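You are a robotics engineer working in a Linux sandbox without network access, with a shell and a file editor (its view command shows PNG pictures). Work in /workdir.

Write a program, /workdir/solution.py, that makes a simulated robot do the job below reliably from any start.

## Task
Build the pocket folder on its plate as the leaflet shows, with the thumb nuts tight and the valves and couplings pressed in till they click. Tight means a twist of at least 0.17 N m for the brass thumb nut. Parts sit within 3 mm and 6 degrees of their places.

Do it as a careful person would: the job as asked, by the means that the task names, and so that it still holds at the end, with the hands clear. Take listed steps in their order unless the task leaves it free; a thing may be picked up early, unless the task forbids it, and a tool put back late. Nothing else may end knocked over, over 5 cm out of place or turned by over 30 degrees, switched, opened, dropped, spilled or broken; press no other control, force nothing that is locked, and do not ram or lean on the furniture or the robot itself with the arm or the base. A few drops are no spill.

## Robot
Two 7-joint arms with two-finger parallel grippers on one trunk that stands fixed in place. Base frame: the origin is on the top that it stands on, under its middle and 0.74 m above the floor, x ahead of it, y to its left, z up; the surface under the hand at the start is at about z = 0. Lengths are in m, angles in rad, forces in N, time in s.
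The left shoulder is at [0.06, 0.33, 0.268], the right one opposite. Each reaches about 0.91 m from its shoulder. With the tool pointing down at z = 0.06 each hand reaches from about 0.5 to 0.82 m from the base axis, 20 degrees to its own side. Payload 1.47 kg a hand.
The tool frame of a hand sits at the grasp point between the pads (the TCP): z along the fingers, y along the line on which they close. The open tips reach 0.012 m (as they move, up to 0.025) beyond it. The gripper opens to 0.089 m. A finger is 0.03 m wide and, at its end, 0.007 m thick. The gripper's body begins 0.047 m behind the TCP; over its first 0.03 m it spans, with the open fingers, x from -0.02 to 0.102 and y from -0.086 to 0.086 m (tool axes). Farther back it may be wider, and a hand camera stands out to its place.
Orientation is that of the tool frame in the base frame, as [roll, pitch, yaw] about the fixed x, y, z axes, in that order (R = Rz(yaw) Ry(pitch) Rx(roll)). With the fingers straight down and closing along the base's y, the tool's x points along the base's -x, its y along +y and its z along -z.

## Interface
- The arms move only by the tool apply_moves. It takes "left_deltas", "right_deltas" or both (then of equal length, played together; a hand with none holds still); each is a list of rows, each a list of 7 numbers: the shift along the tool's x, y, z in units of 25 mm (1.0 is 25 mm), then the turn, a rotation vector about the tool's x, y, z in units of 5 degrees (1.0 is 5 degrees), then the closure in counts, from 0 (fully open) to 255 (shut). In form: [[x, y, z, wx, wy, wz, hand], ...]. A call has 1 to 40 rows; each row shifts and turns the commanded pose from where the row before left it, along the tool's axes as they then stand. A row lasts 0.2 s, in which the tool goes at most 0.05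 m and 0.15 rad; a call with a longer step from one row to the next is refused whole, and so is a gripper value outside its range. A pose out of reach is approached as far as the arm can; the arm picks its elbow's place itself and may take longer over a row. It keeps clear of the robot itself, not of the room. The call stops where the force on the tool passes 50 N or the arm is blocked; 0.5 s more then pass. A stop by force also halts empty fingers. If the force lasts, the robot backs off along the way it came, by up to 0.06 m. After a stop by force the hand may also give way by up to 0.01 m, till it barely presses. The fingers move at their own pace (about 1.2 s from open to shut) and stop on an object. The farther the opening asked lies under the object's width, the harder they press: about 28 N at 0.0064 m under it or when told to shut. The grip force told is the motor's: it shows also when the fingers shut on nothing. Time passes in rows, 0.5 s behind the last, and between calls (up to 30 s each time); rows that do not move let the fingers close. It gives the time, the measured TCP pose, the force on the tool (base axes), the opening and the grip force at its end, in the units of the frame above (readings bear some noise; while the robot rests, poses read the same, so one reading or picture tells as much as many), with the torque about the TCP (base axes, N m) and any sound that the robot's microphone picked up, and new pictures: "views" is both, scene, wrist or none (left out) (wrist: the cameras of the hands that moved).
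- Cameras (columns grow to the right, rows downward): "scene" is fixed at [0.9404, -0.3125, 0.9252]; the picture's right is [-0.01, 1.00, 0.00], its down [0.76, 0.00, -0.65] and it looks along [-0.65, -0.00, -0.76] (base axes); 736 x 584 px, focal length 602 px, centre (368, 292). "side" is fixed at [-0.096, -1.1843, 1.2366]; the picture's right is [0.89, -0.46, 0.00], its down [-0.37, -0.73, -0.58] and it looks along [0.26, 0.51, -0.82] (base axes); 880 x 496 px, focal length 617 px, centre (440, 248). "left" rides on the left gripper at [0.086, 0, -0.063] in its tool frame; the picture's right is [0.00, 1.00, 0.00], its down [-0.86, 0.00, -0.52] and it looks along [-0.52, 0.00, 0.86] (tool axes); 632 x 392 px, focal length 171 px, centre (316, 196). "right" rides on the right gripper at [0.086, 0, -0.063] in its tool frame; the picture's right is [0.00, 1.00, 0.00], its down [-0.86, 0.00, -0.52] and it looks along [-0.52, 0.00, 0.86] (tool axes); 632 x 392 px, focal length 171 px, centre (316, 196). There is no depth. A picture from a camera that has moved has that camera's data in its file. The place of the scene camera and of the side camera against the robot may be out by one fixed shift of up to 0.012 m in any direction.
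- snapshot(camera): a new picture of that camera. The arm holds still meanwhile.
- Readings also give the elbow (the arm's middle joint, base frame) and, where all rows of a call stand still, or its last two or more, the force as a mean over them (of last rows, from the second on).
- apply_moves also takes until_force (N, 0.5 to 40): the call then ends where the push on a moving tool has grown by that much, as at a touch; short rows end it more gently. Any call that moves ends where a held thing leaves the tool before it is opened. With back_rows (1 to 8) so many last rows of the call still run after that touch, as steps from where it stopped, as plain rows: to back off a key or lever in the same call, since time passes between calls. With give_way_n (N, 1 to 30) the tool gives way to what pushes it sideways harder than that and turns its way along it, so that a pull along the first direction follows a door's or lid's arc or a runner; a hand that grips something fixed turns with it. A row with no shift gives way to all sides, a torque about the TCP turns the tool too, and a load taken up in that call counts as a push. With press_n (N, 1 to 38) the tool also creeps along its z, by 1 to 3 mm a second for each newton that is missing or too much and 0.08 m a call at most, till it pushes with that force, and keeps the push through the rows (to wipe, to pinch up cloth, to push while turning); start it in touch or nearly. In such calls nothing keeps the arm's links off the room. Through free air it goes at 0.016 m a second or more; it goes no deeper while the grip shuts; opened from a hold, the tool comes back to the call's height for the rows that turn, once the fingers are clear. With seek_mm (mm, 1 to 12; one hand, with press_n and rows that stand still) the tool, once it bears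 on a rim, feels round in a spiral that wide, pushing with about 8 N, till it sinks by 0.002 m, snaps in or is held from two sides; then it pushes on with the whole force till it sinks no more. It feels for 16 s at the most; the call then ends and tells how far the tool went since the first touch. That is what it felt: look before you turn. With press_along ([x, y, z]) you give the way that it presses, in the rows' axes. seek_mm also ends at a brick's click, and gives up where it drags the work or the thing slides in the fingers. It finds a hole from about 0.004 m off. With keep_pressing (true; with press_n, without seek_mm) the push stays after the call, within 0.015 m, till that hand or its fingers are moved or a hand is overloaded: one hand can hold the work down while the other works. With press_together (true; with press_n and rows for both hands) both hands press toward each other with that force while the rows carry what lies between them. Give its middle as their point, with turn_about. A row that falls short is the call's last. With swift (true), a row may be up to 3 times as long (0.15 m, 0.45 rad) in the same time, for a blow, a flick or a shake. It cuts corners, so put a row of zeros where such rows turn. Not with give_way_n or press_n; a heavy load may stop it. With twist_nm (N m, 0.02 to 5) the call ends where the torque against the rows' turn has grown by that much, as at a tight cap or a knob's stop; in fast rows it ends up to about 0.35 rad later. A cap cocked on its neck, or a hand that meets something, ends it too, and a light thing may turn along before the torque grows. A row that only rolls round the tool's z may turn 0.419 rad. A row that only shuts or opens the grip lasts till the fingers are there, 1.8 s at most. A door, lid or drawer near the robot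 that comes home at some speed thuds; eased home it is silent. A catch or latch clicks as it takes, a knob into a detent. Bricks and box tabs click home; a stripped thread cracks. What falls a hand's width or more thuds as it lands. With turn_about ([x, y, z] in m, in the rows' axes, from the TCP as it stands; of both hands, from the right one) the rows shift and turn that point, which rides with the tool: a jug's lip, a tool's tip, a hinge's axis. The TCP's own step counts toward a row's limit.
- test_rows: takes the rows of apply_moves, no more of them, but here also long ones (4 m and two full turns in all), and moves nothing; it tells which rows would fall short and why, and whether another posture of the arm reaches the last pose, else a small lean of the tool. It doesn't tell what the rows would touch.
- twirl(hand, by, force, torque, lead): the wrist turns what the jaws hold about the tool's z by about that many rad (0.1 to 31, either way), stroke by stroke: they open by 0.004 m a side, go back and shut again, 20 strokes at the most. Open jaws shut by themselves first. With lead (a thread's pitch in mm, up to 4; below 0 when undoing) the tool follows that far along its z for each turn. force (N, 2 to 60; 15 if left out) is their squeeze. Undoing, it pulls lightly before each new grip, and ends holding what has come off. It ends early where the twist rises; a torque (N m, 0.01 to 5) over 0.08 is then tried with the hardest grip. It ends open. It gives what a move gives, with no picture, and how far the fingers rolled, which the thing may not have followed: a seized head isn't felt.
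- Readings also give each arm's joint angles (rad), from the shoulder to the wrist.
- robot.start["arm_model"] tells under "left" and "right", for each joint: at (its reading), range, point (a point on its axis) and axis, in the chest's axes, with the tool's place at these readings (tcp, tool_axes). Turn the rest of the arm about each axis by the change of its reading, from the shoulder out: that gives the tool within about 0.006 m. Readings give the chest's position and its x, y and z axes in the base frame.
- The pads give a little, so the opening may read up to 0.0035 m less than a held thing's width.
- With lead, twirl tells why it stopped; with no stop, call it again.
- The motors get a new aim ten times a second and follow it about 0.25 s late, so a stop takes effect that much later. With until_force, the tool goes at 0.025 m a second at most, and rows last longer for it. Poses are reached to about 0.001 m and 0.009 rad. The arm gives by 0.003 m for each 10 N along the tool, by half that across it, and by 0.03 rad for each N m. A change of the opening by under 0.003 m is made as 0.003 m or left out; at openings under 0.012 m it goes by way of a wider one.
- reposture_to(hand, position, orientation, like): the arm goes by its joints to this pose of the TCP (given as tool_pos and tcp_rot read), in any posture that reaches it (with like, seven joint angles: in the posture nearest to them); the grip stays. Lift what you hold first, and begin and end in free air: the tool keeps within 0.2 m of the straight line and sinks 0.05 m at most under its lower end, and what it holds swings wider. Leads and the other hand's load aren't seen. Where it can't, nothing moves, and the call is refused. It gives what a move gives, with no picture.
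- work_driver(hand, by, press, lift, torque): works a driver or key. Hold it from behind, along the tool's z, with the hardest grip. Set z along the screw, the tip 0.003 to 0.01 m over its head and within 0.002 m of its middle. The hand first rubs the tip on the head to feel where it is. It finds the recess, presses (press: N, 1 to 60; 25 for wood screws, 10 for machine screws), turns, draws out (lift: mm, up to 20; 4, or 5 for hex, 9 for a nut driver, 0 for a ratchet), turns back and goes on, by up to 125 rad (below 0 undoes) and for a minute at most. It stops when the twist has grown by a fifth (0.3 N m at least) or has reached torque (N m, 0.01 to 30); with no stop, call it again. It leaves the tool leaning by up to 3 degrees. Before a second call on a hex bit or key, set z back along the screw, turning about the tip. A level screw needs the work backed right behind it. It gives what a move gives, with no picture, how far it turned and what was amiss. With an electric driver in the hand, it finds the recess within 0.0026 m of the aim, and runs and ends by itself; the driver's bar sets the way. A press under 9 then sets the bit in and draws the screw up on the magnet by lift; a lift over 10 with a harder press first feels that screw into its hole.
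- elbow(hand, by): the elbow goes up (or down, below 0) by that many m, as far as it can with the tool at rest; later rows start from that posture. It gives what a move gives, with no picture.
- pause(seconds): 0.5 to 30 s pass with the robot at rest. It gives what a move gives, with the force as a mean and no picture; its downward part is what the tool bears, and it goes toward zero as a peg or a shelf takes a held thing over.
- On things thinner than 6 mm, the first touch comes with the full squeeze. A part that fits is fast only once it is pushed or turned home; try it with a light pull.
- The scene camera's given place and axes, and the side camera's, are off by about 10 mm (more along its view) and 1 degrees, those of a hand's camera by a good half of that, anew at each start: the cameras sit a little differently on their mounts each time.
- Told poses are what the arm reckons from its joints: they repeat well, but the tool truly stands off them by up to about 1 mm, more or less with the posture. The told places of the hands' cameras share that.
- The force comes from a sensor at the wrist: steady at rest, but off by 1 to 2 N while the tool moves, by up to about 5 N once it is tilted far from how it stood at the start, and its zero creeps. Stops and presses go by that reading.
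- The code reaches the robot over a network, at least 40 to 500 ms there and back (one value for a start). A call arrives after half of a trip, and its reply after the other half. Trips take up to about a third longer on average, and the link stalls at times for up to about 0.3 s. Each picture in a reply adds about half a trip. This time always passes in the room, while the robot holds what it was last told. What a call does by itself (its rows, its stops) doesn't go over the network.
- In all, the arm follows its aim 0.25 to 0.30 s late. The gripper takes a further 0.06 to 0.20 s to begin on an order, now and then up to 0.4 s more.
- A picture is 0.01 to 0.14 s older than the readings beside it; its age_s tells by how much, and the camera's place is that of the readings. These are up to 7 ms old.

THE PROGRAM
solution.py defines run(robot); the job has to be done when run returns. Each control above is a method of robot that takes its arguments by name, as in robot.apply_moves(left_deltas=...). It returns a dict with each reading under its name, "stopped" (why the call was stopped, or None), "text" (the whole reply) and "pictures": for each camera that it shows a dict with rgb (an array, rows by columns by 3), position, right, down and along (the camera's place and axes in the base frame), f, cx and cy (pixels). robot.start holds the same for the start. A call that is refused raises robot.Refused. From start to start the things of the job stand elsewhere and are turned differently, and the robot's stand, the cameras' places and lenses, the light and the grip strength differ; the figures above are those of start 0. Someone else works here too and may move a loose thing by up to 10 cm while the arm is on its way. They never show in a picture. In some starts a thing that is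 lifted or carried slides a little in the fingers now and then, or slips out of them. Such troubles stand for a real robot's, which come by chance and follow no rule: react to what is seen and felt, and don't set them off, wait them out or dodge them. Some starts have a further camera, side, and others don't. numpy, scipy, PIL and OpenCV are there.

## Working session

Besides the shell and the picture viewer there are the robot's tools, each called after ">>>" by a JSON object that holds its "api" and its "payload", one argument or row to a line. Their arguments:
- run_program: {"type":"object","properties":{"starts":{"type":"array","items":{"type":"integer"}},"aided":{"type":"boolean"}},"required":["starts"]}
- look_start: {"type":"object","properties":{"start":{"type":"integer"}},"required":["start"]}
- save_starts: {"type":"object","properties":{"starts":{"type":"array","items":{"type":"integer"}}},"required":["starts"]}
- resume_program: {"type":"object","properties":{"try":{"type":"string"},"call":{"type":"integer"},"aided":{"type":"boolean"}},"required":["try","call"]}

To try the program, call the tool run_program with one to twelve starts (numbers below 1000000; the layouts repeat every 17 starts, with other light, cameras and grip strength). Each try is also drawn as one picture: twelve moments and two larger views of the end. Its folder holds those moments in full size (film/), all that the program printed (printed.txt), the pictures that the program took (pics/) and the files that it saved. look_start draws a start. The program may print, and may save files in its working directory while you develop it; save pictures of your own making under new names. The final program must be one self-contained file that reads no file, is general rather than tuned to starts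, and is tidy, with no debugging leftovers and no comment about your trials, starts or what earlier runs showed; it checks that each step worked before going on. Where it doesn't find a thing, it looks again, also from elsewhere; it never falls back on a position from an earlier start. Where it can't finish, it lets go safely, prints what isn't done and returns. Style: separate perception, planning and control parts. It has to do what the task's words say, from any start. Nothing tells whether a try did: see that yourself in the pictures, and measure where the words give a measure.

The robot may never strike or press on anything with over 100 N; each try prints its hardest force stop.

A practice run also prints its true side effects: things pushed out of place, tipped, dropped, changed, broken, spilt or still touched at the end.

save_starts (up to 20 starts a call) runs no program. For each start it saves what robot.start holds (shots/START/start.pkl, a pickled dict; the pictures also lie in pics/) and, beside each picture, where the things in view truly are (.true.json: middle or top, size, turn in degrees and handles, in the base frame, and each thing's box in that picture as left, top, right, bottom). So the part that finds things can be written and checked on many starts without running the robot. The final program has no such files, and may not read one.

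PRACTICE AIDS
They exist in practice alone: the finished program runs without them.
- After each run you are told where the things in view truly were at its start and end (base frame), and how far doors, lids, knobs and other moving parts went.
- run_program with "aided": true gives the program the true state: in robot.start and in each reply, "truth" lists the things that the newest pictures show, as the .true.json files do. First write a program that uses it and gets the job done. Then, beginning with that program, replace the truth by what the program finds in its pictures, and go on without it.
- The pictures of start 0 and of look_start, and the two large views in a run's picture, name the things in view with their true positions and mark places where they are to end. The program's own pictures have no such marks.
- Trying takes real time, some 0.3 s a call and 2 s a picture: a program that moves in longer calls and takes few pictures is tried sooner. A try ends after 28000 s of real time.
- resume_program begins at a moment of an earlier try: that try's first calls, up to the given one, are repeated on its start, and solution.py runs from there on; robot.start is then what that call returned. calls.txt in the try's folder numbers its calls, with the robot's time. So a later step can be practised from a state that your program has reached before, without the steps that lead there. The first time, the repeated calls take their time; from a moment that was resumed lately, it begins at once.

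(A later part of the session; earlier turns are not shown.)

```bash
cd /workdir; cat src/a_geometry.py src/b_models.py
```

```text
"""Builds the pocket folder on its plate, step by step as the leaflet shows.

The file has six parts: geometry, models of the things, perception, planning,
control and the job itself.  Poses are 4 x 4 matrices, lengths are in metres.
"""

import functools
import itertools
from collections import namedtuple

import cv2
import numpy as np
from scipy import ndimage
from scipy.sparse.csgraph import dijkstra
from scipy.spatial import Delaunay
from scipy.spatial.transform import Rotation

MM = 0.001
DEG = np.pi / 180
X, Y, Z = np.eye(3)


# =============================================================================
# Geometry
# =============================================================================

def frame(rotation=np.eye(3), position=(0, 0, 0)):
    pose = np.eye(4)
    pose[:3, :3] = rotation
    pose[:3, 3] = position
    return pose


def shift(vector):
    return frame(position=vector)


def turn(axis, angle):
    return frame(Rotation.from_rotvec(np.asarray(axis, float) * angle).as_matrix())


def planar(x, y, yaw, z=0.0):
    return shift((x, y, z)) @ turn(Z, yaw)


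def twist(six):
    """The pose of a small shift (first three numbers) and turn (last three)."""
    return frame(Rotation.from_rotvec(six[3:]).as_matrix(), six[:3])


def turn_onto(a, b):
    """The shortest turn that brings one direction onto another."""
    axis = np.cross(a, b)
    return turn(unit(axis) if length(axis) > 1e-9 else Y, angle_between(a, b))


def untwist(pose):
    return np.r_[pose[:3, 3], Rotation.from_matrix(pose[:3, :3]).as_rotvec()]


def inverse(pose):
    return frame(pose[:3, :3].T, -pose[:3, :3].T @ pose[:3, 3])


def carry(pose, points):
    return np.asarray(points) @ pose[:3, :3].T + pose[:3, 3]


def raised(pose, height):
    return shift((0, 0, height)) @ pose


def place_of(pose):
    return pose[:3, 3]


def heading(vector):
    return np.arctan2(vector[1], vector[0])


def wrap(angle):
    return (angle + np.pi) % (2 * np.pi) - np.pi


def length(vectors):
    return np.linalg.norm(vectors, axis=-1)


def unit(vectors):
    vectors = np.asarray(vectors, float)
    return vectors / np.maximum(length(vectors), 1e-12)[..., None]


def lean_of(pose):
    """The angle between a pose's z axis and the vertical."""
    return angle_between(pose[:3, 2], Z)


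def angle_between(a, b):
    return np.arccos(np.clip(np.dot(a, b), -1, 1))


def rectangle(x0, x1, y0, y1):
    return np.array([(x0, y0), (x1, y0), (x1, y1), (x0, y1)], float)


def circle(radius, centre=(0, 0), corners=20):
    angles = np.arange(corners) * 2 * np.pi / corners
    return np.c_[np.cos(angles), np.sin(angles)] * radius + centre


def rounded(x0, x1, y0, y1, radius):
    centres = rectangle(x0 + radius, x1 - radius, y0 + radius, y1 - radius)
    arcs = np.roll(circle(radius, corners=8), 4, 0)
    return np.array([centre + arcs[(2 * i + k) % 8] for i, centre in enumerate(centres)
                     for k in range(3)])


def mirrored(half):
    """Closes the y > 0 half of an outline, given counter-clockwise."""
    return np.array(list(half) + [(x, -y) for x, y in reversed(half) if y], float)


class Boxes:
    """Boxes given by their poses and half sizes."""

    def __init__(self, poses, halves):
        self.poses, self.halves = poses, halves

    def __getitem__(self, index):
        return Boxes(self.poses[index], self.halves[index])

    @staticmethod
    def joined(groups):
        return Boxes(np.concatenate([np.zeros((0, 4, 4))] + [group.poses for group in groups]),
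                     np.concatenate([np.zeros((0, 3))] + [group.halves for group in groups]))

    def at(self, poses):
        """These boxes carried by a pose, or by each of a stack of poses in turn."""
        moved = (np.reshape(poses, (-1, 1, 4, 4)) @ self.poses).reshape(-1, 4, 4)
        return Boxes(moved, np.resize(self.halves, (len(moved), 3)))

    def floors(self):
        return self.poses[:, 2, 3] - (np.abs(self.poses[:, 2, :3]) * self.halves).sum(1)

    def tops(self):
        return 2 * self.poses[:, 2, 3] - self.floors()

    def distances(self, points):
        """From each box (rows) to each point (columns)."""
        local = (points - self.poses[:, None, :3, 3]) @ self.poses[:, :3, :3]
        return length(np.maximum(np.abs(local) - self.halves[:, None], 0))

    def gaps(self, others, limit):
        """For each box the gap to the nearest of the others, below 0 where they cut."""
        gaps = np.full(len(self.poses), limit)
        centres, radii = self.poses[:, :3, 3], length(self.halves)
        middle = centres.mean(0)
        others = others[others.distances(middle)[:, 0]
                        < (length(centres - middle) + radii).max() + limit]
        j, i = np.nonzero(others.distances(centres) < radii + limit)
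        back = self.poses[i, :3, :3]
        theirs = others.poses[j, :3, :3].transpose(0, 2, 1) @ back
        offset = (others.poses[j, None, :3, 3] - centres[i, None]) @ back
        crossed = np.cross(np.eye(3)[:, None], theirs[:, None]).reshape(-1, 9, 3)
        crossed[length(crossed) < 1e-6] = X
        axes = np.concatenate([np.zeros_like(theirs) + np.eye(3), theirs, unit(crossed)], 1)
        apart = (np.abs((axes * offset).sum(2)) - (np.abs(axes) * self.halves[i, None]).sum(2)
                 - (np.abs(axes @ theirs.transpose(0, 2, 1)) * others.halves[j, None]).sum(2))
        np.minimum.at(gaps, i, apart.max(1))
        return gaps


class Shape:
    """A thing's form: convex solids, and points on the edges a camera can see.

    The building methods take millimetres.  A weight tells how well an edge
    shows in pictures; edges of weight 0 only hide what lies behind them.
    """

    def __init__(self, spacing=1.5):
        self.spacing = spacing
        self._solids, self._boxes, self._rows = [], [], []

    def _edge(self, a, b, face_a, face_b, sharp, weight, painted=False):
        if weight:
            count = max(1, round(length(b - a) / self.spacing + 0.013))
            for share in (np.arange(count) + 0.5) / count:
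                self._rows.append(np.r_[(a + share * (b - a)) * MM, unit(b - a),
                                        face_a, face_b, sharp, weight, painted])

    def loft(self, lower, upper, z0, z1, weight=1.0, rims=(1, 1), at=np.eye(4)):
        """A solid between two counter-clockwise outlines; rims weigh their creases."""
        low = carry(at, np.c_[lower, np.full(len(lower), z0)])
        high = carry(at, np.c_[upper, np.full(len(upper), z1)])
        up = at[:3, 2]
        sides = unit(np.cross(np.roll(low, -1, 0) - low, high - low))
        for i, side in enumerate(sides):
            j = (i + 1) % len(sides)
            sharp = side @ sides[j] < 0.7
            self._edge(low[j], high[j], side, sides[j], 0.3 * sharp, weight)
            if rims[0] is not None:
                self._edge(low[i], low[j], side, -up, rims[0], weight)
            if rims[1] is not None:
                self._edge(high[i], high[j], side, up, rims[1], weight)
        normals = np.vstack([sides, -up, up])
        through = np.vstack([low, low[0], high[0]]) * MM
        self._solids.append((normals, (normals * through).sum(1), np.vstack([low, high]) * MM))
        both = np.vstack([lower, upper])
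        least, most = np.r_[both.min(0), z0], np.r_[both.max(0), z1]
        self._boxes.append((frame(at[:3, :3], carry(at, (least + most) / 2) * MM),
                            (most - least) / 2 * MM))
        return self

    def block(self, x0, x1, y0, y1, z0, z1, **options):
        """A box that shows no edges."""
        return self.prism(rectangle(x0, x1, min(y0, y1), max(y0, y1)), z0, z1, weight=0, **options)

    def prism(self, outline, z0, z1, **options):
        return self.loft(outline, outline, z0, z1, **options)

    def lathe(self, profile, centre=(0, 0), corners=20, **options):
        """A solid of revolution from (radius, z) pairs with z rising."""
        for (r0, z0), (r1, z1) in zip(profile, profile[1:]):
            if z1 > z0:
                self.loft(circle(r0, centre, corners), circle(r1, centre, corners),
                          z0, z1, **options)
        return self

    def mark(self, outline, z, weight=1.0, painted=False, at=np.eye(4)):
        """The rim of a hole, the border of a patch or a painted line on a top face."""
        points = carry(at, np.c_[outline, np.full(len(outline), z)])
        for a, b in zip(points, np.roll(points, -1, 0)):
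            self._edge(a, b, at[:3, 2], at[:3, 2], 1, weight, painted)
        return self

    def done(self):
        rows = np.array(self._rows).reshape(-1, 15)
        self.points, self.tangents = rows[:, :3], rows[:, 3:6]
        self._face_a, self._face_b = rows[:, 6:9], rows[:, 9:12]
        self._sharp, self._weight = rows[:, 12], rows[:, 13]
        self.painted = rows[:, 14] > 0
        self.hulls = [solid[2] for solid in self._solids]
        self.corners = np.vstack(self.hulls)
        self.boxes = Boxes(*map(np.array, zip(*self._boxes)))
        self.middle = (self.corners.min(0) + self.corners.max(0)) / 2
        self.radius = length(self.corners - self.middle).max()
        return self

    def hides(self, eye, points, grown=-0.15 * MM):
        """Which points this shape hides from the eye, both in its own frame."""
        hidden = np.zeros(len(points), bool)
        rays = eye - points
        offsets = self.boxes.poses[:, None, :3, 3] - points
        shares = np.clip((offsets * rays).sum(2) / (rays ** 2).sum(1), 0, 1)
        close = length(offsets - shares[..., None] * rays) < length(self.boxes.halves)[:, None] + grown
        for i in np.flatnonzero(close.any(1)):
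            normals, levels, _ = self._solids[i]
            slope = rays[close[i]] @ normals.T
            slope[np.abs(slope) < 1e-12] = 1e-12
            cut = (levels + grown - points[close[i]] @ normals.T) / slope
            enter = np.where(slope < 0, cut, 0).max(1, initial=0)
            leave = np.where(slope > 0, cut, 1).min(1, initial=1)
            hidden[close[i]] |= enter < leave
        return hidden

    def facing(self, eyes):
        """The weight of each edge point (columns) as it faces each eye (rows)."""
        rays = np.reshape(eyes, (-1, 1, 3)) - self.points
        front_a = (rays * self._face_a).sum(2) > 0
        front_b = (rays * self._face_b).sum(2) > 0
        return self._weight * np.where(front_a != front_b, 1, self._sharp * front_a)


# =============================================================================
# Models
# =============================================================================

FULL_OPENING = 88.8 * MM
PAD_HALF = 15 * MM
FINGER_BOXES, VISIBLE_BOXES = 4, 8


def pointing(yaw, tilt=0.0):
    """The tool with its camera toward the yaw; with no tilt the fingers point straight down."""
    return turn(Z, yaw) @ turn(X, np.pi) @ turn(Y, tilt)


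def tip_reach(opening):
    """How far the fingertips reach beyond the TCP; they swing on 55 mm links."""
    return np.sqrt(55 ** 2 - (opening / MM / 2 - 8.95) ** 2) * MM - 30 * MM


@functools.lru_cache(maxsize=None)
def _gripper(opening_mm):
    half, tip = opening_mm / 2, tip_reach(opening_mm * MM) / MM
    shape = Shape()
    for side in (1, -1):
        shape.block(-15, 15, side * half, side * (half + 7), tip - 12, tip)
        shape.block(-15, 15, side * half, side * (half + 14), tip - 40, tip - 12)
    for side in (1, -1):
        shape.block(-18, 18, side * (half + 4), side * (half + 30), -47, tip - 34)
    wide = max(54, half + 45)
    shape.block(-28, 28, -wide, wide, -80, -45)
    shape.block(-41, 41, -52, 52, -175, -80)
    shape.block(-66, -35, -20, 20, -119, -71)
    shape.block(35, 100, -12, 12, -168, -88)
    shape.block(-18, 18, -18, 18, -18, 18, at=shift((93, 0, -75)) @ turn(Y, -31 * DEG))
    return shape.done()


def gripper(opening):
    """The gripper in its tool frame: the finger boxes come first, the camera comes last."""
    return _gripper(round(opening / MM * 2) / 2)


# The plate's frame has x toward the leaflet and its origin on the table.
PLATE_TOP = 14
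POCKET = mirrored([(88, 66), (-20, 60), (-50, 0)])
KNOB_X = 28.3
BAR_OFFSET, CYLINDER_SPAN = 21, 66


def _fold_frames():
    """For each folded edge of the pocket a frame at its middle, with y pointing outward."""
    frames = []
    for a, b in zip(POCKET, POCKET[1:]):
        frames.append(planar(*(a + b) / 2 * MM, heading(a - b), PLATE_TOP * MM))
    return frames


TEMPLATE_SEAT = planar(KNOB_X * MM, 0, 0, PLATE_TOP * MM)
BAR_SEATS = [fold @ shift((0, BAR_OFFSET * MM, 0)) for fold in _fold_frames()]
CYLINDER_SEATS = [seat @ planar(0, CYLINDER_SPAN * MM, -90 * DEG) for seat in BAR_SEATS]
BAR_HOLES = (32, 20, 20, 32)
MANIFOLD_SEAT = planar(124 * MM, 0, -90 * DEG, PLATE_TOP * MM)
NUT_SEAT = shift((0, 0, 30 * MM))
VALVE_SEAT = shift((33 * MM, 0, 30 * MM))
RED_SEAT, GREEN_SEAT = shift((-20 * MM, 0, 22 * MM)), shift((20 * MM, 0, 22 * MM))


UNDERSIDE = turn(X, np.pi)


def _plate():
    shape = Shape(4).prism(rectangle(-149, 149, -184, 184), 0, PLATE_TOP, rims=(0, 0))
    shape.mark(mirrored([(88.2, 66.25), (-20.2, 60.2), (-50.35, 0)]), PLATE_TOP, 2, painted=True)
    pins = [((64, y), 3, 9) for y in (36, -36)] + [((124, 48), 3, 15), ((124, -48), 4.5, 15)]
    for seat, hole in zip(BAR_SEATS, BAR_HOLES):
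        pins += [(carry(seat, (x * MM, 0, 0))[:2] / MM, 3, 9) for x in (hole, -hole)]
    pins += [(place_of(seat)[:2] / MM, 3, 41) for seat in CYLINDER_SEATS]
    for centre, radius, height in pins:
        shape.prism(circle(radius, centre, 8), PLATE_TOP, PLATE_TOP + height, weight=0)
    return shape.done()


def _template():
    shape = Shape(3).prism(POCKET - (KNOB_X, 0), 0, 2, rims=(0, 0))
    shape.lathe([(7, 2), (7, 10)], rims=(0, 0), weight=0.5)
    shape.lathe([(11, 10), (11, 23), (9.5, 24.5)], rims=(0, 0))
    for y in (36, -36):
        shape.mark(circle(3.6, (64 - KNOB_X, y), 12), 2, 0.5)
    return shape.done()


def _bar(half, hole):
    outline = np.array([(4 - half, -17), (half - 4, -17), (half, -8), (half, 11), (-half, 11),
                        (-half, -8)])
    shape = Shape().prism(outline, 0, 3, rims=(0, 0))
    shape.prism(rectangle(-11, 11, -11, 11), 3, 15, rims=(None, 0.3))
    shape.lathe([(2.9, 15), (2.9, 25.5), (2, 27)], corners=12, rims=(0, 0), weight=0.5)
    for x in (hole, -hole):
        shape.mark(circle(3.6, (x, 0), 16), 3, 0.6).mark(circle(3.6, (x, 0), 16), 0, at=UNDERSIDE)
    return shape.done()


def _cylinder():
    shape = Shape().prism(rounded(-12.8, 42.9, -15, 15, 2), 0, 30, rims=(0, 0.2))
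    shape.lathe([(2.5, 43), (2.5, 58)], corners=12, rims=(None, None), weight=0.4,
                at=shift((0, 0, 19.5)) @ turn(Y, 90 * DEG))
    shape.lathe([(8, 16.5), (8, 23.3)], (CYLINDER_SPAN, 0), rims=(0, 0.5), weight=0.6)
    shape.mark(circle(3.6, (CYLINDER_SPAN, 0), 16), 23.3, 0.6)
    shape.mark(circle(3.6, (CYLINDER_SPAN, 0), 16), -16.5, 0.6, at=UNDERSIDE)
    for hole in (circle(3.6, corners=16), circle(3.25, (33, 0), 16)):
        shape.mark(hole, 30).mark(hole, 0, at=UNDERSIDE)
    for side in (1, -1):
        shape.mark(rectangle(-2.5, 32.5, 7 * side, 22 * side), 15, 0.6, at=turn(X, side * 90 * DEG))
    return shape.mark(circle(5.75, (33, 0)), 30).done()


def _nut():
    shape = Shape(2).lathe([(7, 0), (7, 4)], rims=(0.5, 0.5))
    shape.lathe([(12.5, 4), (12.5, 14)], corners=32, rims=(0, 0.5))
    hole = circle(2.8, corners=16)
    return shape.mark(hole, 14).mark(hole, 0, at=UNDERSIDE).done()


def _valve():
    shape = Shape().lathe([(1.5, -11), (2.4, -9.5)], corners=12, rims=(0, None), weight=0.3)
    shape.lathe([(2.4, -9.5), (2.4, 0)], corners=12, rims=(None, None))
    shape.lathe([(7, 0), (7, 15.7)], rims=(0.5, 0.5))
    return shape.lathe([(5.4, 15.7), (5.4, 24)], rims=(None, 0.3), weight=0.7).done()


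def _coupling():
    shape = Shape(1.2).lathe([(8.7, 0), (8.7, 19.8)], corners=24, rims=(0.3, 0.3))
    profile = [(3, -12.2), (3.85, -11.2), (3.85, 0), (4.8, 19.8), (4.8, 25.2), (3.9, 26.3), (4.8, 28),
               (4, 32.4)]
    for i, rims in ((0, (0, None)), (1, (None, None)), (3, (None, 0.5)), (4, (None, 0.5)),
                    (5, (None, None)), (6, (None, 0))):
        shape.lathe(profile[i:i + 2], corners=16, rims=rims)
    return shape.done()


def _manifold():
    shape = Shape(2).prism(rounded(-62, 62, -15, 15, 3), 0, 22, rims=(0, 1), weight=0.6)
    for x, radius in ((-20, 4.4), (20, 4.4), (-48, 3.5), (48, 5)):
        hole = circle(radius, (x, 0), 16)
        shape.mark(hole, 22).mark(hole, 0, at=UNDERSIDE)
    return shape.mark(circle(12.45, (-20, 0), 32), 22).mark(circle(12.45, (20, 0), 32), 22).done()


def _rack():
    shape = Shape(3).prism(rounded(-76, 76, -39, 39, 3), 0, 16, rims=(0, 0.3))
    for x in (-54.8, -18.3, 18.3, 54.8):
        shape.mark(circle(4.1, (x, 19.8), 12), 16)
    for x in (-25.4, 25.4):
        shape.mark(circle(5.1, (x, -18.8), 12), 16)
    return shape.done()


def _leaflet():
    """The leaflet on its stand: x points away from the plate, the origin is at its foot."""
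    page = shift((0, 0, -2)) @ turn(Z, -90 * DEG) @ turn(X, 60 * DEG)
    shape = Shape(8).prism(rectangle(-209, 209, 10, 308), -3, 0, at=page, weight=0.4, rims=(None, 0))
    for picture in ([(-174.5, 261.5), (-105, 244.5), (-125, 205.5), (-195, 223)],
                    [(-131.2, 95.7), (-40.3, 73.8), (-66, 22.2), (-159.7, 44.7)],
                    rectangle(59, 142, 22, 89)):
        shape.mark(np.array(picture), 0, at=page)
    shape.block(5, 200, -205, 205, 0, 6).block(85, 200, -150, 150, 0, 135)
    return shape.done()


def _foot():
    """The flange on which an arm stands, with its plugs."""
    shape = Shape().block(-92, -40, -28, 28, 15, 56)
    for angle in range(0, 180, 30):
        shape.block(-63, 63, -17, 17, 0, 11, at=turn(Z, angle * DEG))
    return shape.done()


def _mast_foot():
    """The foot of the mast between the arms, with its motor and bracket."""
    shape = Shape().block(-32, 32, -32, 32, 40, 88).block(-110, 71, -24, 24, 88, 108)
    for angle in range(0, 180, 30):
        shape.block(-47, 47, -12.5, 12.5, 0, 40, at=turn(Z, angle * DEG))
    return shape.done()


def _surroundings():
    """Where furniture may stand round the table, in the frame of the plate at its middle."""
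    shape = Shape().block(520, 1500, -1500, 1500, -500, 1500)
    for side in (1, -1):
        shape.block(420, 1500, side * 560, side * 1500, -500, 1500)
        shape.block(-900, 1500, side * 780, side * 1500, -500, 220)
    return shape.done()


PLATE, LEAFLET, FOOT, MAST_FOOT = _plate(), _leaflet(), _foot(), _mast_foot()
SURROUNDINGS = _surroundings()


# Where the pads take a thing that lies as usual, in mm: the point between them, the axis along
# which they close, the width there, how far the hold reaches to either side, and how deep below
# the point the tips should go and may go.
Site = namedtuple("Site", "point axis width reach depth deepest cost", defaults=[0])

# Where the pads can take a thing however it lies, in mm: the axis along which they close, the
# width there, and two corners of the patch midway between the two faces that they meet.
Handle = namedtuple("Handle", "axis width low high")


class Kind:
    """What the things of one kind share.

    tones: the colours that give it away; they show at the core points (mm).
    entry: how far above its seat it first meets a pin or a hole (mm).
    down: its direction that points down as it usually lies on the table.
    ends: other such directions, on which it can be stood on the way to being turned over.
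    chance: the evidence that clutter may give for it.
    proof: the evidence that leaves no doubt when it is sought in any pose in close views.
    """

    def __init__(self, name, count, shape, tones, core, sites=(), handles=(), entry=0, down=-Z,
                 ends=(), is_round=False, chance=0.5):
        self.name, self.count, self.shape, self.tones = name, count, shape, tones
        self.core, self.sites, self.handles = np.array(core) * MM, sites, handles
        self.entry, self.down, self.ends = entry * MM, down, list(ends)
        self.is_round, self.chance, self.proof = is_round, chance, 0.43 + 0.3 * chance
        self.anchor = self.core.mean(0)
        self.centre = np.average(shape.boxes.poses[:, :3, 3], 0, shape.boxes.halves.prod(1))
        self.faces = [-Z, X, Z] if is_round else [-Z, X, Z, -X, Y, -Y]
        self.likely_faces = [face for face in self.faces if np.ptp(shape.corners @ face) < 32 * MM]

    def resting(self, down):
        """The pose in which it touches the table with a direction down and its anchor at the origin."""
        pose = turn_onto(down, -Z)
        x, y, _ = carry(pose, self.anchor)
        return shift((-x, -y, -carry(pose, self.shape.corners)[:, 2].min())) @ pose

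    def rests(self, down):
        """The poses in which it rests so; a round thing on its side may be spun anyhow."""
        spun = np.arange(0, 360, 30 if self.is_round and abs(down[2]) < 0.5 else 360) * DEG
        return [self.resting(down) @ turn(Z, angle) for angle in spun]

    def slants(self):
        """The directions that may point down when it leans on something."""
        if self.is_round:
            return [turn(Y, -angle)[:3, :3] @ -Z for angle in np.arange(0, 181, 22.5) * DEG]
        steps = itertools.product((0, 0.45, -0.45, 1, -1), repeat=3)
        return [unit(step) for step in steps if np.abs(step).max() == 1 and np.abs(step).min() < 1
                and np.abs(step).sum() < 2.1]


def _row(start, end):
    return np.linspace(start, end, 6)


def _ring(radius, x, z):
    return np.c_[circle(radius, (x, 0), 6), np.full(6, z)]


def _all_round(height, *sizes):
    return [Site((0, 0, height), (x, y, 0), *sizes) for x, y in circle(1, corners=12)[:6]]


def _diameters(width, bottom, top):
    return [Handle((x, y, 0), width, (0, 0, bottom), (0, 0, top)) for x, y in circle(1, corners=12)[:6]]


def _bar_kind(name, half, hole):
    sites = [Site((0, 0, 10), Y, 22, 11, 5, 5.3), Site((0, 0, 10), X, 22, 11, 5, 5.3, 0.3)]
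    handles = [Handle(X, 22, (0, -11, 3), (0, 11, 15)), Handle(Y, 22, (-11, 0, 3), (11, 0, 15)),
               Handle(Y, 28, (4 - half, -3, 0), (half - 4, -3, 3))]
    return Kind(name, 2, _bar(half, hole), ["dark"], _row((6 - half, -7, 5), (half - 6, -7, 5)),
                sites, handles, entry=9, ends=[Y])


class PlugKind(Kind):
    """A part that lies on its side and is pushed into its hole stem first.

    On the shoulder of its body stands a narrower neck.  Sizes are given in mm.
    """

    def __init__(self, name, count, shape, tone, radius, shoulder, neck):
        least, most = shape.corners[:, 2].min() / MM, shape.corners[:, 2].max() / MM
        sites = [Site((0, 0, shoulder / 2), Y, 2 * radius, shoulder / 2, radius - 1.5, radius - 1.5),
                 Site((0, 0, (least + most) / 2), Z, most - least, 2, 5, 5, 3)]
        core = _row((-0.57 * radius, 0, 0.25 * shoulder), (-0.57 * radius, 0, 0.75 * shoulder))
        handles = _diameters(2 * radius, 0, shoulder) \
            + [Handle(Z, most - least, (-0.8, -0.8, (least + most) / 2), (0.8, 0.8, (least + most) / 2))]
        super().__init__(name, count, shape, [tone], core, sites, handles, -least, X, is_round=True,
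                         chance=0.3)
        self.shoulder, self.neck = shoulder * MM, neck * MM


RACK = Kind("rack", 1, _rack(), ["wood"], _row((-60, 0, 16), (60, 0, 16)))
TEMPLATE = Kind("template", 1, _template(), ["dark"], _ring(5, 0, 19),
                _all_round(17, 22, 2, 8, 12), _diameters(22, 10, 23), entry=9)
LONG_BAR, SHORT_BAR = _bar_kind("long bar", 48, 32), _bar_kind("short bar", 28, 20)
CYLINDER = Kind("cylinder", 4, _cylinder(), ["blue"], _row((-7, 0, 22), (37, 0, 22)),
                [Site((17, 0, 20), Y, 30, 22, 9, 15)],
                [Handle(Y, 30, (-11, 0, 0), (41, 0, 30)), Handle(Z, 30, (-12, -14, 15), (42, 14, 15))],
                entry=41, ends=[-X])
NUT = Kind("thumb nut", 4, _nut(), ["brass", "light"], _ring(8, 0, 12),
           _all_round(9, 23.5, 2, 5.5, 7), _diameters(23.5, 4, 14) + [Handle(Z, 14, (-5, -5, 7), (5, 5, 7))],
           entry=11, ends=[X], is_round=True)
VALVE = PlugKind("valve", 4, _valve(), "light", 7, 15.7, 10.8)
MANIFOLD = Kind("manifold", 1, _manifold(), ["red"], _ring(8.5, -20, 22),
                [Site((0, 0, 13), Y, 30, 25, 7, 9)],
                [Handle(Y, 30, (-59, 0, 0), (59, 0, 22)), Handle(Z, 22, (-61, -14, 11), (61, 14, 11))],
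                entry=15, ends=[X, -X])
RED_COUPLING, GREEN_COUPLING = (PlugKind(f"{tone} coupling", 1, _coupling(), tone, 8.7, 19.8, 9.4)
                                for tone in ("red", "green"))
PLUGS = [VALVE, RED_COUPLING, GREEN_COUPLING]
KINDS = [RACK, TEMPLATE, LONG_BAR, SHORT_BAR, CYLINDER, NUT, MANIFOLD] + PLUGS


class Body:
    """A shape at a pose."""

    def __init__(self, shape, pose):
        self.shape, self.pose = shape, pose

    @property
    def middle(self):
        return carry(self.pose, self.shape.middle)

    @property
    def boxes(self):
        return self.shape.boxes.at(self.pose)

    @property
    def floor(self):
        return carry(self.pose, self.shape.corners)[:, 2].min()

    @property
    def top(self):
        return carry(self.pose, self.shape.corners)[:, 2].max()

    def hides(self, eye, points, grown=0.0):
        back = inverse(self.pose)
        return self.shape.hides(carry(back, eye), carry(back, points), grown)


class Thing(Body):
    """A part, with the evidence and pixel size of its best view and the support of all views."""

    def __init__(self, kind, pose, evidence=0.0, pixel=np.inf, support=0.0):
        super().__init__(kind.shape, pose)
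        self.kind, self.evidence, self.pixel, self.support = kind, evidence, pixel, support
        self.inspected = pixel < 0.75 * MM

    @property
    def down(self):
        return -self.pose[2, :3]

    @property
    def lean(self):
        """How far it is turned out of the way in which it usually lies."""
        return angle_between(self.down, self.kind.down)

    @property
    def lies_as_usual(self):
        return self.lean < 3 * DEG and self.floor < 3 * MM
```

```bash
cd /workdir; cat src/c1_views.py src/c2_things.py
```

```text
# =============================================================================
# Perception
# =============================================================================

class TableGrid:
    """Square cells that cover the table round the robot; rows run along x."""

    LOW, HIGH = np.array([-0.36, -1.08]), np.array([0.88, 1.08])

    def __init__(self, cell, height, low=LOW, high=HIGH):
        self.cell = cell
        xs, ys = (np.arange(a, b, cell, dtype=np.float32) for a, b in zip(low, high))
        self.points = np.stack(np.meshgrid(xs, ys, np.float32(height), indexing="ij"), -1)[:, :, 0]


def camera_pose(picture):
    u, _, vt = np.linalg.svd(np.column_stack([picture[k] for k in ("right", "down", "along")]))
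    return frame(u @ vt, picture["position"])


class View:
    """A hand camera's picture, with the camera's pose and what the robot covers in it."""

    def __init__(self, picture, tool, opening, robot_balls, correction):
        self.colours = picture["rgb"].astype(np.float32)
        self.size = np.array(self.colours.shape[1::-1])
        self.focal, self.centre = picture["f"], np.array([picture["cx"], picture["cy"]])
        self.told, self.tool, self.opening = camera_pose(picture), tool, opening
        self._robot_depth = self._depth_of(robot_balls)
        self._fields = {}
        self.correct(correction)

    def correct(self, correction):
        """Sets how the camera truly sits against its told pose."""
        self.pose = self.told @ correction
        self.eye = place_of(self.pose)
        self._fingers = np.zeros(self.size[::-1], np.uint8)
        lattice = np.array(list(itertools.product(np.linspace(-1, 1, 5), repeat=3)))
        boxes = gripper(self.opening).boxes[:VISIBLE_BOXES].at(self.tool)
        for pose, half in zip(boxes.poses, boxes.halves):
            pixels, depths = self.project(carry(pose, lattice * half))
            hull = cv2.convexHull(np.round(pixels[depths > 0.01]).astype(np.int32))
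            cv2.fillConvexPoly(self._fingers, hull, 1)
        self._fingers = cv2.dilate(self._fingers, np.ones((3, 3))) > 0

    def _depth_of(self, balls, step=4):
        columns, rows = np.meshgrid(*(np.arange(step / 2, n + step, step) for n in self.size))
        rays = np.dstack([(np.dstack([columns, rows]) - self.centre) / self.focal,
                          np.ones_like(rows)]).astype(np.float32)
        centres = carry(inverse(self.told), balls[:, :3]).astype(np.float32)
        along = unit(rays).astype(np.float32) @ centres.T
        met = (along > 0) & (length(centres) ** 2 - along ** 2 < (balls[:, 3] + 0.008) ** 2)
        depth = np.where(met, along, 9).min(2) / length(rays)
        return np.kron(depth, np.ones((step, step)))

    def project(self, points):
        local = carry(inverse(self.pose), points)
        depths = np.maximum(local[..., 2], 1e-3)
        return self.centre + self.focal * local[..., :2] / depths[..., None], depths

    def shows(self, points):
        """Which points lie in the picture, not behind the robot."""
        pixels, depths = self.project(points)
        inside = ((pixels > 3) & (pixels < self.size - 3)).all(-1) & (depths > 0.02)
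        column, row = np.moveaxis(np.where(inside[..., None], pixels, 0).astype(int), -1, 0)
        return inside & ~self._fingers[row, column] & (depths < self._robot_depth[row, column])

    def pixel_size(self, points):
        """The width of a pixel at the points."""
        return self.project(points)[1] / self.focal

    def slant(self, points):
        return np.arccos(unit(self.eye - points)[..., 2])

    def sample(self, pixels, image=None, method=cv2.INTER_LINEAR):
        return cv2.remap(self.colours if image is None else image,
                         np.clip(pixels - 0.5, -9, 9999).astype(np.float32), None, method,
                         borderMode=cv2.BORDER_REPLICATE)

    def covered(self, hulls, points):
        """Which points lie in the picture where one of these convex sets of corners shows."""
        mask = np.zeros(self.size[::-1], np.uint8)
        for hull in hulls:
            pixels, depths = self.project(hull)
            if depths.min() > 0.01:
                cv2.fillConvexPoly(mask, cv2.convexHull(np.round(pixels - 0.5).astype(np.int32)), 1)
        mask = cv2.dilate(mask, np.ones((3, 3)))
        return self.sample(self.project(points)[0], mask, cv2.INTER_NEAREST) > 0

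    def from_above(self, grid):
        """The colours on a grid, with the bare table as (1, 1, 1), and where they are known."""
        known = self.shows(grid.points)
        colours = self.sample(self.project(grid.points)[0])
        return colours / self.white, known

    def white(self):
        """The colour of the bare table."""
        pixels = self.colours[::3, ::3].reshape(-1, 3)
        light = pixels[pixels.min(1) > 0.75 * np.percentile(pixels.min(1), 92)]
        return np.median(light, 0)

    def edge_field(self, level):
        """Per pixel how clearly an edge runs there, as a vector at twice its normal's angle."""
        if level not in self._fields:
            image = cv2.resize(self.colours / self.white, None, fx=0.5 ** level, fy=0.5 ** level,
                               interpolation=cv2.INTER_AREA)
            image = cv2.GaussianBlur(image, None, 0.6)
            gx, gy = (cv2.Scharr(image, -1, dx, 1 - dx) / 32 for dx in (1, 0))
            xx, yy, xy = (cv2.GaussianBlur(product.mean(2), None, 0.7)
                          for product in (gx * gx, gy * gy, gx * gy))
            floor = 0.012 ** 2 + 3 * np.percentile(xx + yy, 30)
            field = np.dstack([xx - yy, 2 * xy]) / (xx + yy + floor)[..., None]
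            field[cv2.resize(self._fingers.astype(np.uint8), field.shape[1::-1]) > 0] = 0
            self._fields[level] = np.pad(field[1:-1, 1:-1], ((1, 1), (1, 1), (0, 0)))
        return self._fields[level]


class Outline:
    """The edge points of a shape that a view should show, and where they fall in it."""

    def __init__(self, view, shape, pose, others=()):
        self.view = view
        eye = carry(inverse(pose), view.eye)
        weights = shape.facing(eye)[0]
        index = np.flatnonzero(weights)
        index = index[~shape.hides(eye, shape.points[index])]
        whole = weights[index].sum()
        index = index[view.shows(carry(pose, shape.points[index]))]
        for other in others:
            index = index[~other.hides(view.eye, carry(pose, shape.points[index]))]
        self.share = weights[index].sum() / whole
        self.local, self.painted = shape.points[index], shape.painted[index]
        points = carry(pose, self.local)
        self.pixels = view.project(points)[0]
        runs = view.project(points + 0.1 * MM * shape.tangents[index] @ pose[:3, :3].T)[0] \
            - self.pixels
        self.normals = unit(runs)[:, ::-1] * (1, -1)
        self.weights = weights[index] * np.minimum(length(runs) * 10 * shape.spacing, 3)
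        self.contrasts = np.zeros(len(points))

    def evidence(self, part=slice(None)):
        """How well the picture bears the edges out, from about 0 (not at all) to 1."""
        pixels, weights = self.pixels[part], self.weights[part]
        if not len(pixels):
            return 0.0
        field = self.view.sample(pixels[None], self.view.edge_field(0))[0]
        return (field * doubled(self.normals[part])).sum(1) @ weights / weights.sum()

    def weakest_half(self):
        """The evidence for the half of the edges that is borne out least."""
        if len(self.pixels) < 8:
            return 0.0
        across = ((self.pixels - self.pixels.mean(0)) * self.normals).sum(1, keepdims=True) * self.normals
        return min(self.evidence(across @ way > 0) for way in circle(1, corners=8))

    def snap(self, reach):
        """Moves each point to the edge that the picture has within reach, and weighs it anew."""
        if not len(self.pixels):
            return self
        fine = max(1, round(reach / 5))
        steps = np.arange(-reach - 2 * fine, reach + 2.01 * fine, 0.25 * fine)
        across = self.pixels[:, None] + steps[:, None] * self.normals[:, None]
        along = self.normals[:, None, ::-1] * (0.7, -0.7) * fine
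        profiles = sum(self.view.sample(across + k * along, method=cv2.INTER_CUBIC)
                       for k in (-1, 0, 1)) / (3 * self.view.white)
        profiles = ndimage.gaussian_filter1d(profiles, 1.5, axis=1)
        grey = profiles.mean(2)
        strength = np.where(self.painted[:, None],
                            grey[:, 8:-8] - (grey[:, :-16] + grey[:, 16:]) / 2,
                            length(profiles[:, 10:-6] - profiles[:, 6:-10]) / np.sqrt(3))
        before, here, after, steps = strength[:, :-2], strength[:, 1:-1], strength[:, 2:], steps[9:-9]
        peaks = np.where((here >= before) & (here > after), here, 0)
        best = np.arange(len(peaks)), (peaks * np.exp(-1.4 * (steps / reach) ** 2)).argmax(1)
        bend = np.minimum(before[best] - 2 * here[best] + after[best], -1e-6)
        offsets = steps[best[1]] + fine * np.clip((before[best] - after[best]) / bend, -1, 1) / 8
        self.pixels = self.pixels + offsets[:, None] * self.normals
        self.weights = self.weights * np.clip((peaks[best] - 0.015) / 0.08, 0, 1)
        self.contrasts = strength.max(1).clip(0)
        return self

    def equations(self, pose, about, spread):
        """The misfits in pixels, their weights, and their slopes for twists in the given frames."""
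        points = carry(pose, self.local)
        pixels, depths = self.view.project(points)
        misfits = ((pixels - self.pixels) * self.normals).sum(1)
        outward = ((pixels - self.view.centre) * self.normals).sum(1)
        pulls = np.c_[self.view.focal * self.normals, -outward] / depths[:, None] \
            @ self.view.pose[:3, :3].T
        slopes = [np.c_[pulls @ axes[:3, :3], np.cross(points - place_of(axes), pulls) @ axes[:3, :3]]
                  for axes in about]
        return misfits, self.weights / (1 + (misfits / spread) ** 2) / EDGE_NOISE ** 2, np.hstack(slopes)


EDGE_NOISE = 0.9
ON_TABLE = np.array([20 * MM, 20 * MM, 0.2 * MM, 0.3 * DEG, 0.3 * DEG, 20 * DEG])


def doubled(normals):
    x, y = normals[..., 0], normals[..., 1]
    return np.stack([x * x - y * y, 2 * x * y], -1)


def fit(views, shape, pose, freedom=ON_TABLE, axes=None, reaches=(4, 2.5, 1.5), others=()):
    """Refines a pose on the pictures' edges.

    The freedom tells how far it may well shift along and turn about the axes.
    """
    axes = shift(carry(pose, shape.middle)) if axes is None else axes
    local, six = inverse(axes) @ pose, np.zeros(6)
    for reach in reaches:
        outlines = [Outline(view, shape, pose, others).snap(reach) for view in views]
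        for _ in range(3):
            moved = axes @ shift(six[:3])
            misfits, weights, slopes = (np.concatenate(part) for part in zip(
                *(outline.equations(pose, [moved], 0.35 * reach) for outline in outlines)))
            six -= np.linalg.solve(slopes.T * weights @ slopes + np.diag(freedom ** -2.0),
                                   slopes.T @ (weights * misfits) + six / freedom ** 2)
            pose = axes @ twist(six) @ local
    return pose


def calibrate(views, plate, plate_is_known=False):
    """Finds how a hand's camera truly sits, and the plate's pose, from views of the plate."""
    play = 0.5 * MM if plate_is_known else 0.05
    freedom = np.r_[play, play, 1e-5, 1e-4, 1e-4, 3 * play, [6 * MM] * 3, [0.6 * DEG] * 3]
    state, start = np.zeros(12), plate
    for reach in (12, 8, 5, 3, 2, 1.5):
        for view in views:
            view.correct(twist(state[6:]))
        outlines = [Outline(view, PLATE, plate).snap(reach) for view in views]
        for _ in range(3):
            misfits, weights, slopes = (np.concatenate(part) for part in zip(
                *(outline.equations(plate, [plate, outline.view.pose], 0.3 * reach)
                  for outline in outlines)))
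            slopes[:, 6:] *= -1
            state -= np.linalg.solve(slopes.T * weights @ slopes + np.diag(freedom ** -2.0),
                                     slopes.T @ (weights * misfits) + state / freedom ** 2)
            plate = start @ twist(state[:6])
            for view in views:
                view.pose = view.told @ twist(state[6:])
    for view in views:
        view.correct(twist(state[6:]))
    return twist(state[6:]), plate


def best_fit(view, shape, poses, **options):
    """Fits each of the poses; gives the best as (evidence, pose)."""
    fitted = [fit([view], shape, pose, **options) for pose in poses]
    return max(((Outline(view, shape, pose, options.get("others", ())).evidence(), pose)
                for pose in fitted), key=lambda pair: pair[0])


def find_plate(view):
    """The plate's pose from a view from high up, or None."""
    grid = TableGrid(6 * MM, PLATE_TOP * MM)
    colours, known = view.from_above(grid)
    shade = cv2.GaussianBlur(np.log(colours.mean(2) + 0.05), None, 1.2)
    known = cv2.erode(known.astype(np.uint8), np.ones((5, 5)))
    slopes = np.dstack(np.gradient(shade)) * known[..., None]
    slopes /= length(slopes)[..., None] + 0.03
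    half = PLATE.boxes.halves[0, :2] / grid.cell
    offsets = np.dstack(np.mgrid[-42:43, -42:43])
    guesses = []
    for yaw in np.arange(0, np.pi, 4 * DEG):
        axes = turn(Z, yaw)[:2, :2]
        local = offsets @ axes
        beyond = np.abs(local) - half
        rim = np.exp(-beyond ** 2) * (beyond[..., ::-1] < 0) * np.sign(local) @ axes.T
        score = sum(cv2.filter2D(slopes[..., k], -1, rim[..., k], borderType=cv2.BORDER_CONSTANT)
                    for k in (0, 1))
        guesses.append((score.max(), *grid.points.reshape(-1, 3)[score.argmax(), :2], yaw))
    _, x, y, yaw = max(guesses)
    loose = np.array([0.05, 0.05, 0.01, 1 * DEG, 1 * DEG, 0.3])
    evidence, pose = best_fit(view, PLATE, [planar(x, y, yaw), planar(x, y, yaw + np.pi)],
                              freedom=loose, reaches=(6, 4, 2))
    return evidence, planar(*place_of(pose)[:2], heading(pose[:3, 0]))


def search(view, shape, poses, shifts, level):
    """A rough evidence for each of the poses (rows) with each of the shifts (columns)."""
    some = slice(None, None, len(shape.points) // 260 + 1)
    back = inverse(view.pose)
    shifts = (shifts @ back[:3, :3].T).astype(np.float32)
    eyes = [carry(inverse(pose), view.eye) for pose in poses]
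    scores = []
    for pose, weights in zip(poses, shape.facing(eyes)[:, some]):
        seen = weights > 0
        points = carry(back @ pose, shape.points[some][seen])
        tangents = shape.tangents[some][seen] @ (back @ pose)[:3, :3].T
        runs = tangents[:, :2] - points[:, :2] * tangents[:, 2:] / points[:, 2:]
        weights = weights[seen] * length(runs)
        moved = points.astype(np.float32) + shifts[:, None]
        pixels = view.centre + view.focal * moved[..., :2] / np.maximum(moved[..., 2:], 0.01)
        field = view.sample(pixels * 0.5 ** level, view.edge_field(level))
        scores.append(field.reshape(len(shifts), -1)
                      @ (-doubled(unit(runs)) * weights[:, None]).ravel() / weights.sum())
    return np.array(scores)


def lattice(xs, ys):
    return np.array([(x, y, 0) for x in xs for y in ys])


def refine_leaflet(views, pose):
    freedom = np.array([0.02, 0.02, 0.002, 0.2 * DEG, 1 * DEG, 0.2])
    return fit(views, LEAFLET, pose, freedom, pose, reaches=(8, 5, 3, 2))


def find_leaflet(views, plate):
    """The leaflet's pose behind the plate, with the evidence for it."""
    poses = [plate @ planar(0.24, 0, yaw) for yaw in np.arange(-20, 21, 2.5) * DEG]
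    shifts = lattice(np.arange(-84, 110, 7), np.arange(-200, 201, 7)) * MM @ plate[:3, :3].T
    scores = sum(search(view, LEAFLET, poses, shifts, 2) for view in views)
    row, column = np.unravel_index(scores.argmax(), scores.shape)
    pose = refine_leaflet(views, shift(shifts[column]) @ poses[row])
    outlines = [Outline(view, LEAFLET, pose) for view in views]
    return np.average([outline.evidence() for outline in outlines],
                      weights=[outline.share + 1e-6 for outline in outlines]), pose


# For each tone: its strength in a colour, the size of its patches, and the least that counts.
TONES = {
    "blue": (lambda r, g, b: (b - r) / (r + g + b + 0.3), 34 * MM, 0.1),
    "red": (lambda r, g, b: (r - g - np.abs(g - b)) / (r + g + b + 0.3), 18 * MM, 0.05),
    "green": (lambda r, g, b: (g - np.maximum(r, b)) / (r + g + b + 0.3), 18 * MM, 0.04),
    "wood": (lambda r, g, b: np.minimum((r - b) / (r + g + b + 0.3), 0.1), 90 * MM, 0.04),
    "dark": (lambda r, g, b: -np.log(np.maximum(r, np.maximum(g, b)) + 0.2), 28 * MM, 0.2),
    "brass": (lambda r, g, b: (np.minimum(r, g) - b) / (r + g + b + 0.3), 24 * MM, 0.04),
    "light": (lambda r, g, b: np.log((r + g + b) / 3 + 0.1), 13 * MM, 0.035),
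}


def patches(colours, known, grid, tone, explained=False):
    """The middles of the patches of a tone in a picture from above, the strongest first."""
    strength, size, least = TONES[tone]
    cells = size / grid.cell
    image = cv2.GaussianBlur(strength(*np.moveaxis(colours, 2, 0)).astype(np.float32), None, 0.7)
    image[~known] = strength(1.0, 1.0, 1.0)
    image = cv2.morphologyEx(image, cv2.MORPH_TOPHAT, np.ones((int(cells) * 2 + 1,) * 2))
    image = cv2.GaussianBlur(image * (known > explained), None, cells / 3.2)
    peaks = (image == ndimage.maximum_filter(image, int(cells / 2) * 2 + 1)) & (image > least) & known
    return grid.points[peaks][np.argsort(-image[peaks])].astype(float)


def search_steps(view, kind, spot, reach):
    """The coarseness at which to search for a thing at a spot, and the shifts to be tried."""
    pixel = view.pixel_size(spot)
    level = int(np.clip(np.log2(kind.shape.radius / pixel / 12), 0, 2))
    step = pixel * 2 ** level
    count = np.ceil(reach / step)
    return lattice(*[np.arange(-count, count + 1) * step] * 2), level


def yaws_of(kind, down, step=7.5 * DEG):
    return [0.0] if kind.is_round and abs(down[2]) > 0.99 else np.arange(0, 2 * np.pi, step)


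def guesses(view, kind, spot, down, floor=0.0, slack=7 * MM):
    """The likeliest poses of a thing whose anchor shows at a spot, with one of its directions down."""
    shifts, level = search_steps(view, kind, spot, max(slack, 0.65 * length(kind.core - kind.anchor).max()))
    rest = kind.resting(down)
    height = floor + carry(rest, kind.anchor)[2]
    x, y, _ = spot + (view.eye - spot) * (height - spot[2]) / (view.eye[2] - spot[2])
    poses = [planar(x, y, yaw, floor) @ rest for yaw in yaws_of(kind, down)]
    scores = search(view, kind.shape, poses, shifts, level)
    best = scores.max(1)
    tops = np.flatnonzero((best == ndimage.maximum_filter1d(best, 7, mode="wrap"))
                          & (best > max(0.27, 0.75 * best.max())))
    return [shift(shifts[scores[i].argmax()]) @ poses[i] for i in tops[np.argsort(-best[tops])][:3]]


def is_bare(colours):
    """Which of these colours may be the table's."""
    return (colours.min(-1) > 0.6) & (colours.min(-1) > 0.85 * colours.max(-1))


def stands_out(view, thing, tone, others):
    """Whether a thing's core has the tone and what lies round it has not."""
    outward = np.c_[circle(1, corners=16), np.zeros(16)]
    corners = carry(thing.pose, thing.shape.corners)
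    drop = (view.eye[2] - corners[:, 2].min() - MM) / (view.eye[2] - corners[:, 2:])
    shadow = view.eye + (corners - view.eye) * drop
    ring = shadow[(outward @ shadow.T).argmax(1)] + 5 * MM * outward
    along = np.r_[0, np.cumsum(length(np.roll(ring, -1, 0) - ring))]
    ring = np.column_stack([np.interp(np.arange(32) / 32 * along[-1], along[:-1], column,
                                      period=along[-1]) for column in ring.T])
    ring = ring[view.shows(ring)]
    for other in others:
        ring = ring[~other.hides(view.eye, ring)]
    core = carry(thing.pose, thing.kind.core)
    core = core[view.shows(core)]
    if len(ring) < 8 or len(core) < 4:
        return False
    around, inside = (view.sample(view.project(points)[0][None])[0] / view.white
                      for points in (ring, core))
    strength, _, least = TONES[tone]
    own = np.percentile(strength(*inside.T), 30)
    return (own > max(np.median(strength(*around.T)), strength(0.8, 0.8, 0.8)) + 0.7 * least
            and own > np.percentile(strength(*around.T), 85) and is_bare(around).mean() > 0.5)


def lying_play(kind, pose):
    """How a thing may be off on the table; a round one that stands has no turn to be found."""
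    return ON_TABLE * (1, 1, 1, 1, 1, 1e-3 if kind.is_round and abs(pose[2, 2]) > 0.9 else 1)


def end_over_end(plug, pose):
    """The pose of a plug whose body is in the same place, with the stem at its other end."""
    return pose @ shift((0, 0, 2 * plug.anchor[2])) @ turn(X, np.pi)


def right_way_round(view, plug, pose, others):
    """A plug's pose or its reverse.  A valve is judged by the edges that only one of the two shows."""
    def merit(pose, rival):
        outline = Outline(view, plug.shape, pose, others)
        if plug is not VALVE:
            return outline.evidence()
        beyond = view.eye + 1.5 * (carry(pose, outline.local) - view.eye)
        own = ~Body(plug.shape, rival).hides(view.eye, beyond, view.pixel_size(place_of(pose)) / 2)
        weights = outline.weights[own]
        return np.sqrt(outline.snap(1).contrasts[own]) @ weights / (weights.sum() + 1e-9)

    reverse = fit([view], plug.shape, end_over_end(plug, pose), others=others)
    return pose if merit(pose, reverse) >= merit(reverse, pose) else reverse


def recognise(view, kind, poses, tones, others):
    """The thing that shows at one of the poses, or None."""
    if not poses:
        return None
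    evidence, pose = best_fit(view, kind.shape, poses, freedom=lying_play(kind, poses[0]),
                              others=others)
    if kind in PLUGS and evidence > kind.chance:
        pose = right_way_round(view, kind, pose, others)
    outline = Outline(view, kind.shape, pose, others)
    thing = Thing(kind, pose, evidence, view.pixel_size(carry(pose, kind.anchor)),
                  outline.weights.sum() * (evidence - kind.chance))
    if kind in PLUGS and abs(unit(view.eye - thing.middle) @ pose[:3, 2]) > 0.55:
        thing.inspected = False
    if evidence > kind.chance and outline.share > 0.55 \
            and any(stands_out(view, thing, tone, others) for tone in tones):
        return thing
    return None


def covers(eye, body, thing):
    """Whether a body takes the place of a thing's core, as seen from the eye."""
    return body.hides(eye, carry(thing.pose, thing.kind.core)).sum() >= 2


def detect(view, fixtures, low=TableGrid.LOW, high=TableGrid.HIGH):
    """The loose things that a view shows within a rectangle of the table."""
    grid = TableGrid(2 * MM, 10 * MM, low, high)
    colours, known = view.from_above(grid)
    table = cv2.blur((is_bare(colours) & known).astype(np.float32), (75, 75)) \
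        > 0.3 * cv2.blur(known.astype(np.float32), (75, 75))
    found = []
    for tone in TONES:
        spots = patches(colours, known & table, grid, tone)
        spots = spots[(view.pixel_size(spots) < 3.2 * MM) & (view.slant(spots) < 58 * DEG)]
        others = fixtures + [thing for thing in found if thing.evidence > thing.kind.chance + 0.12]
        for body in others:
            spots = spots[~body.hides(view.eye, spots - 3 * MM * Z, 1.5 * MM)]
        for spot, kind in itertools.product(spots[:10], KINDS):
            if tone in kind.tones:
                thing = recognise(view, kind, guesses(view, kind, spot, kind.down), [tone], others)
                found += [thing] if thing else []
    kept = []
    for thing in sorted(found, key=lambda thing: -thing.support):
        if not any(covers(view.eye, body, thing) for body in kept + fixtures) \
                and not any(covers(view.eye, thing, other) for other in kept):
            kept.append(thing)
    return kept


def measure_in_hand(view, held):
    """The pose of a held thing in the tool's frame; it may have slid between the pads."""
    def refined(start, freedom):
        pose = fit([view], held.shape, view.tool @ start,
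                   np.array(freedom) * (MM, MM, MM, DEG, DEG, DEG), view.tool)
        return Outline(view, held.shape, pose).evidence(), inverse(view.tool) @ pose

    starts = [shift((x * MM, 0, z * MM)) @ turn(Y, swing * DEG) @ held.pose
              for x, z, swing in ((0, 0, 0), (0, 4, 0), (0, -4, 0), (4, 0, 0), (-4, 0, 0),
                                  (0, 0, 12), (0, 0, -12), (0, 8, 0))]
    if held.kind in PLUGS:
        starts.append(end_over_end(held.kind, held.pose))
    evidence, pose = refined(held.pose, (0.4, 0.2, 0.4, 0.2, 0.5, 0.3))
    best, slid = max((refined(start, (3, 0.2, 3, 0.2, 8, 0.5)) for start in starts),
                     key=lambda pair: pair[0])
    return (best, slid) if best > evidence + 0.06 else (evidence, pose)


def measure_seated(view, body, others):
    """The pose of a body that sits on its pins, where it has a little play."""
    play = np.array([0.7 * MM, 0.7 * MM, 0.1 * MM, 0.05 * DEG, 0.05 * DEG, 0.7 * DEG])
    return fit([view], body.shape, body.pose, play, others=others, reaches=(2.5, 1.5))


def stands_at(view, thing, others, rivals):
    """Whether a view bears out a thing's pose, and not one of the rival poses much better."""
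    evidences = [Outline(view, thing.shape, measure_seated(view, Body(thing.shape, pose), others),
                         others).evidence() for pose in [thing.pose] + rivals]
    return evidences[0] > max(0.7 * thing.kind.chance, max(evidences) - 0.06)
```

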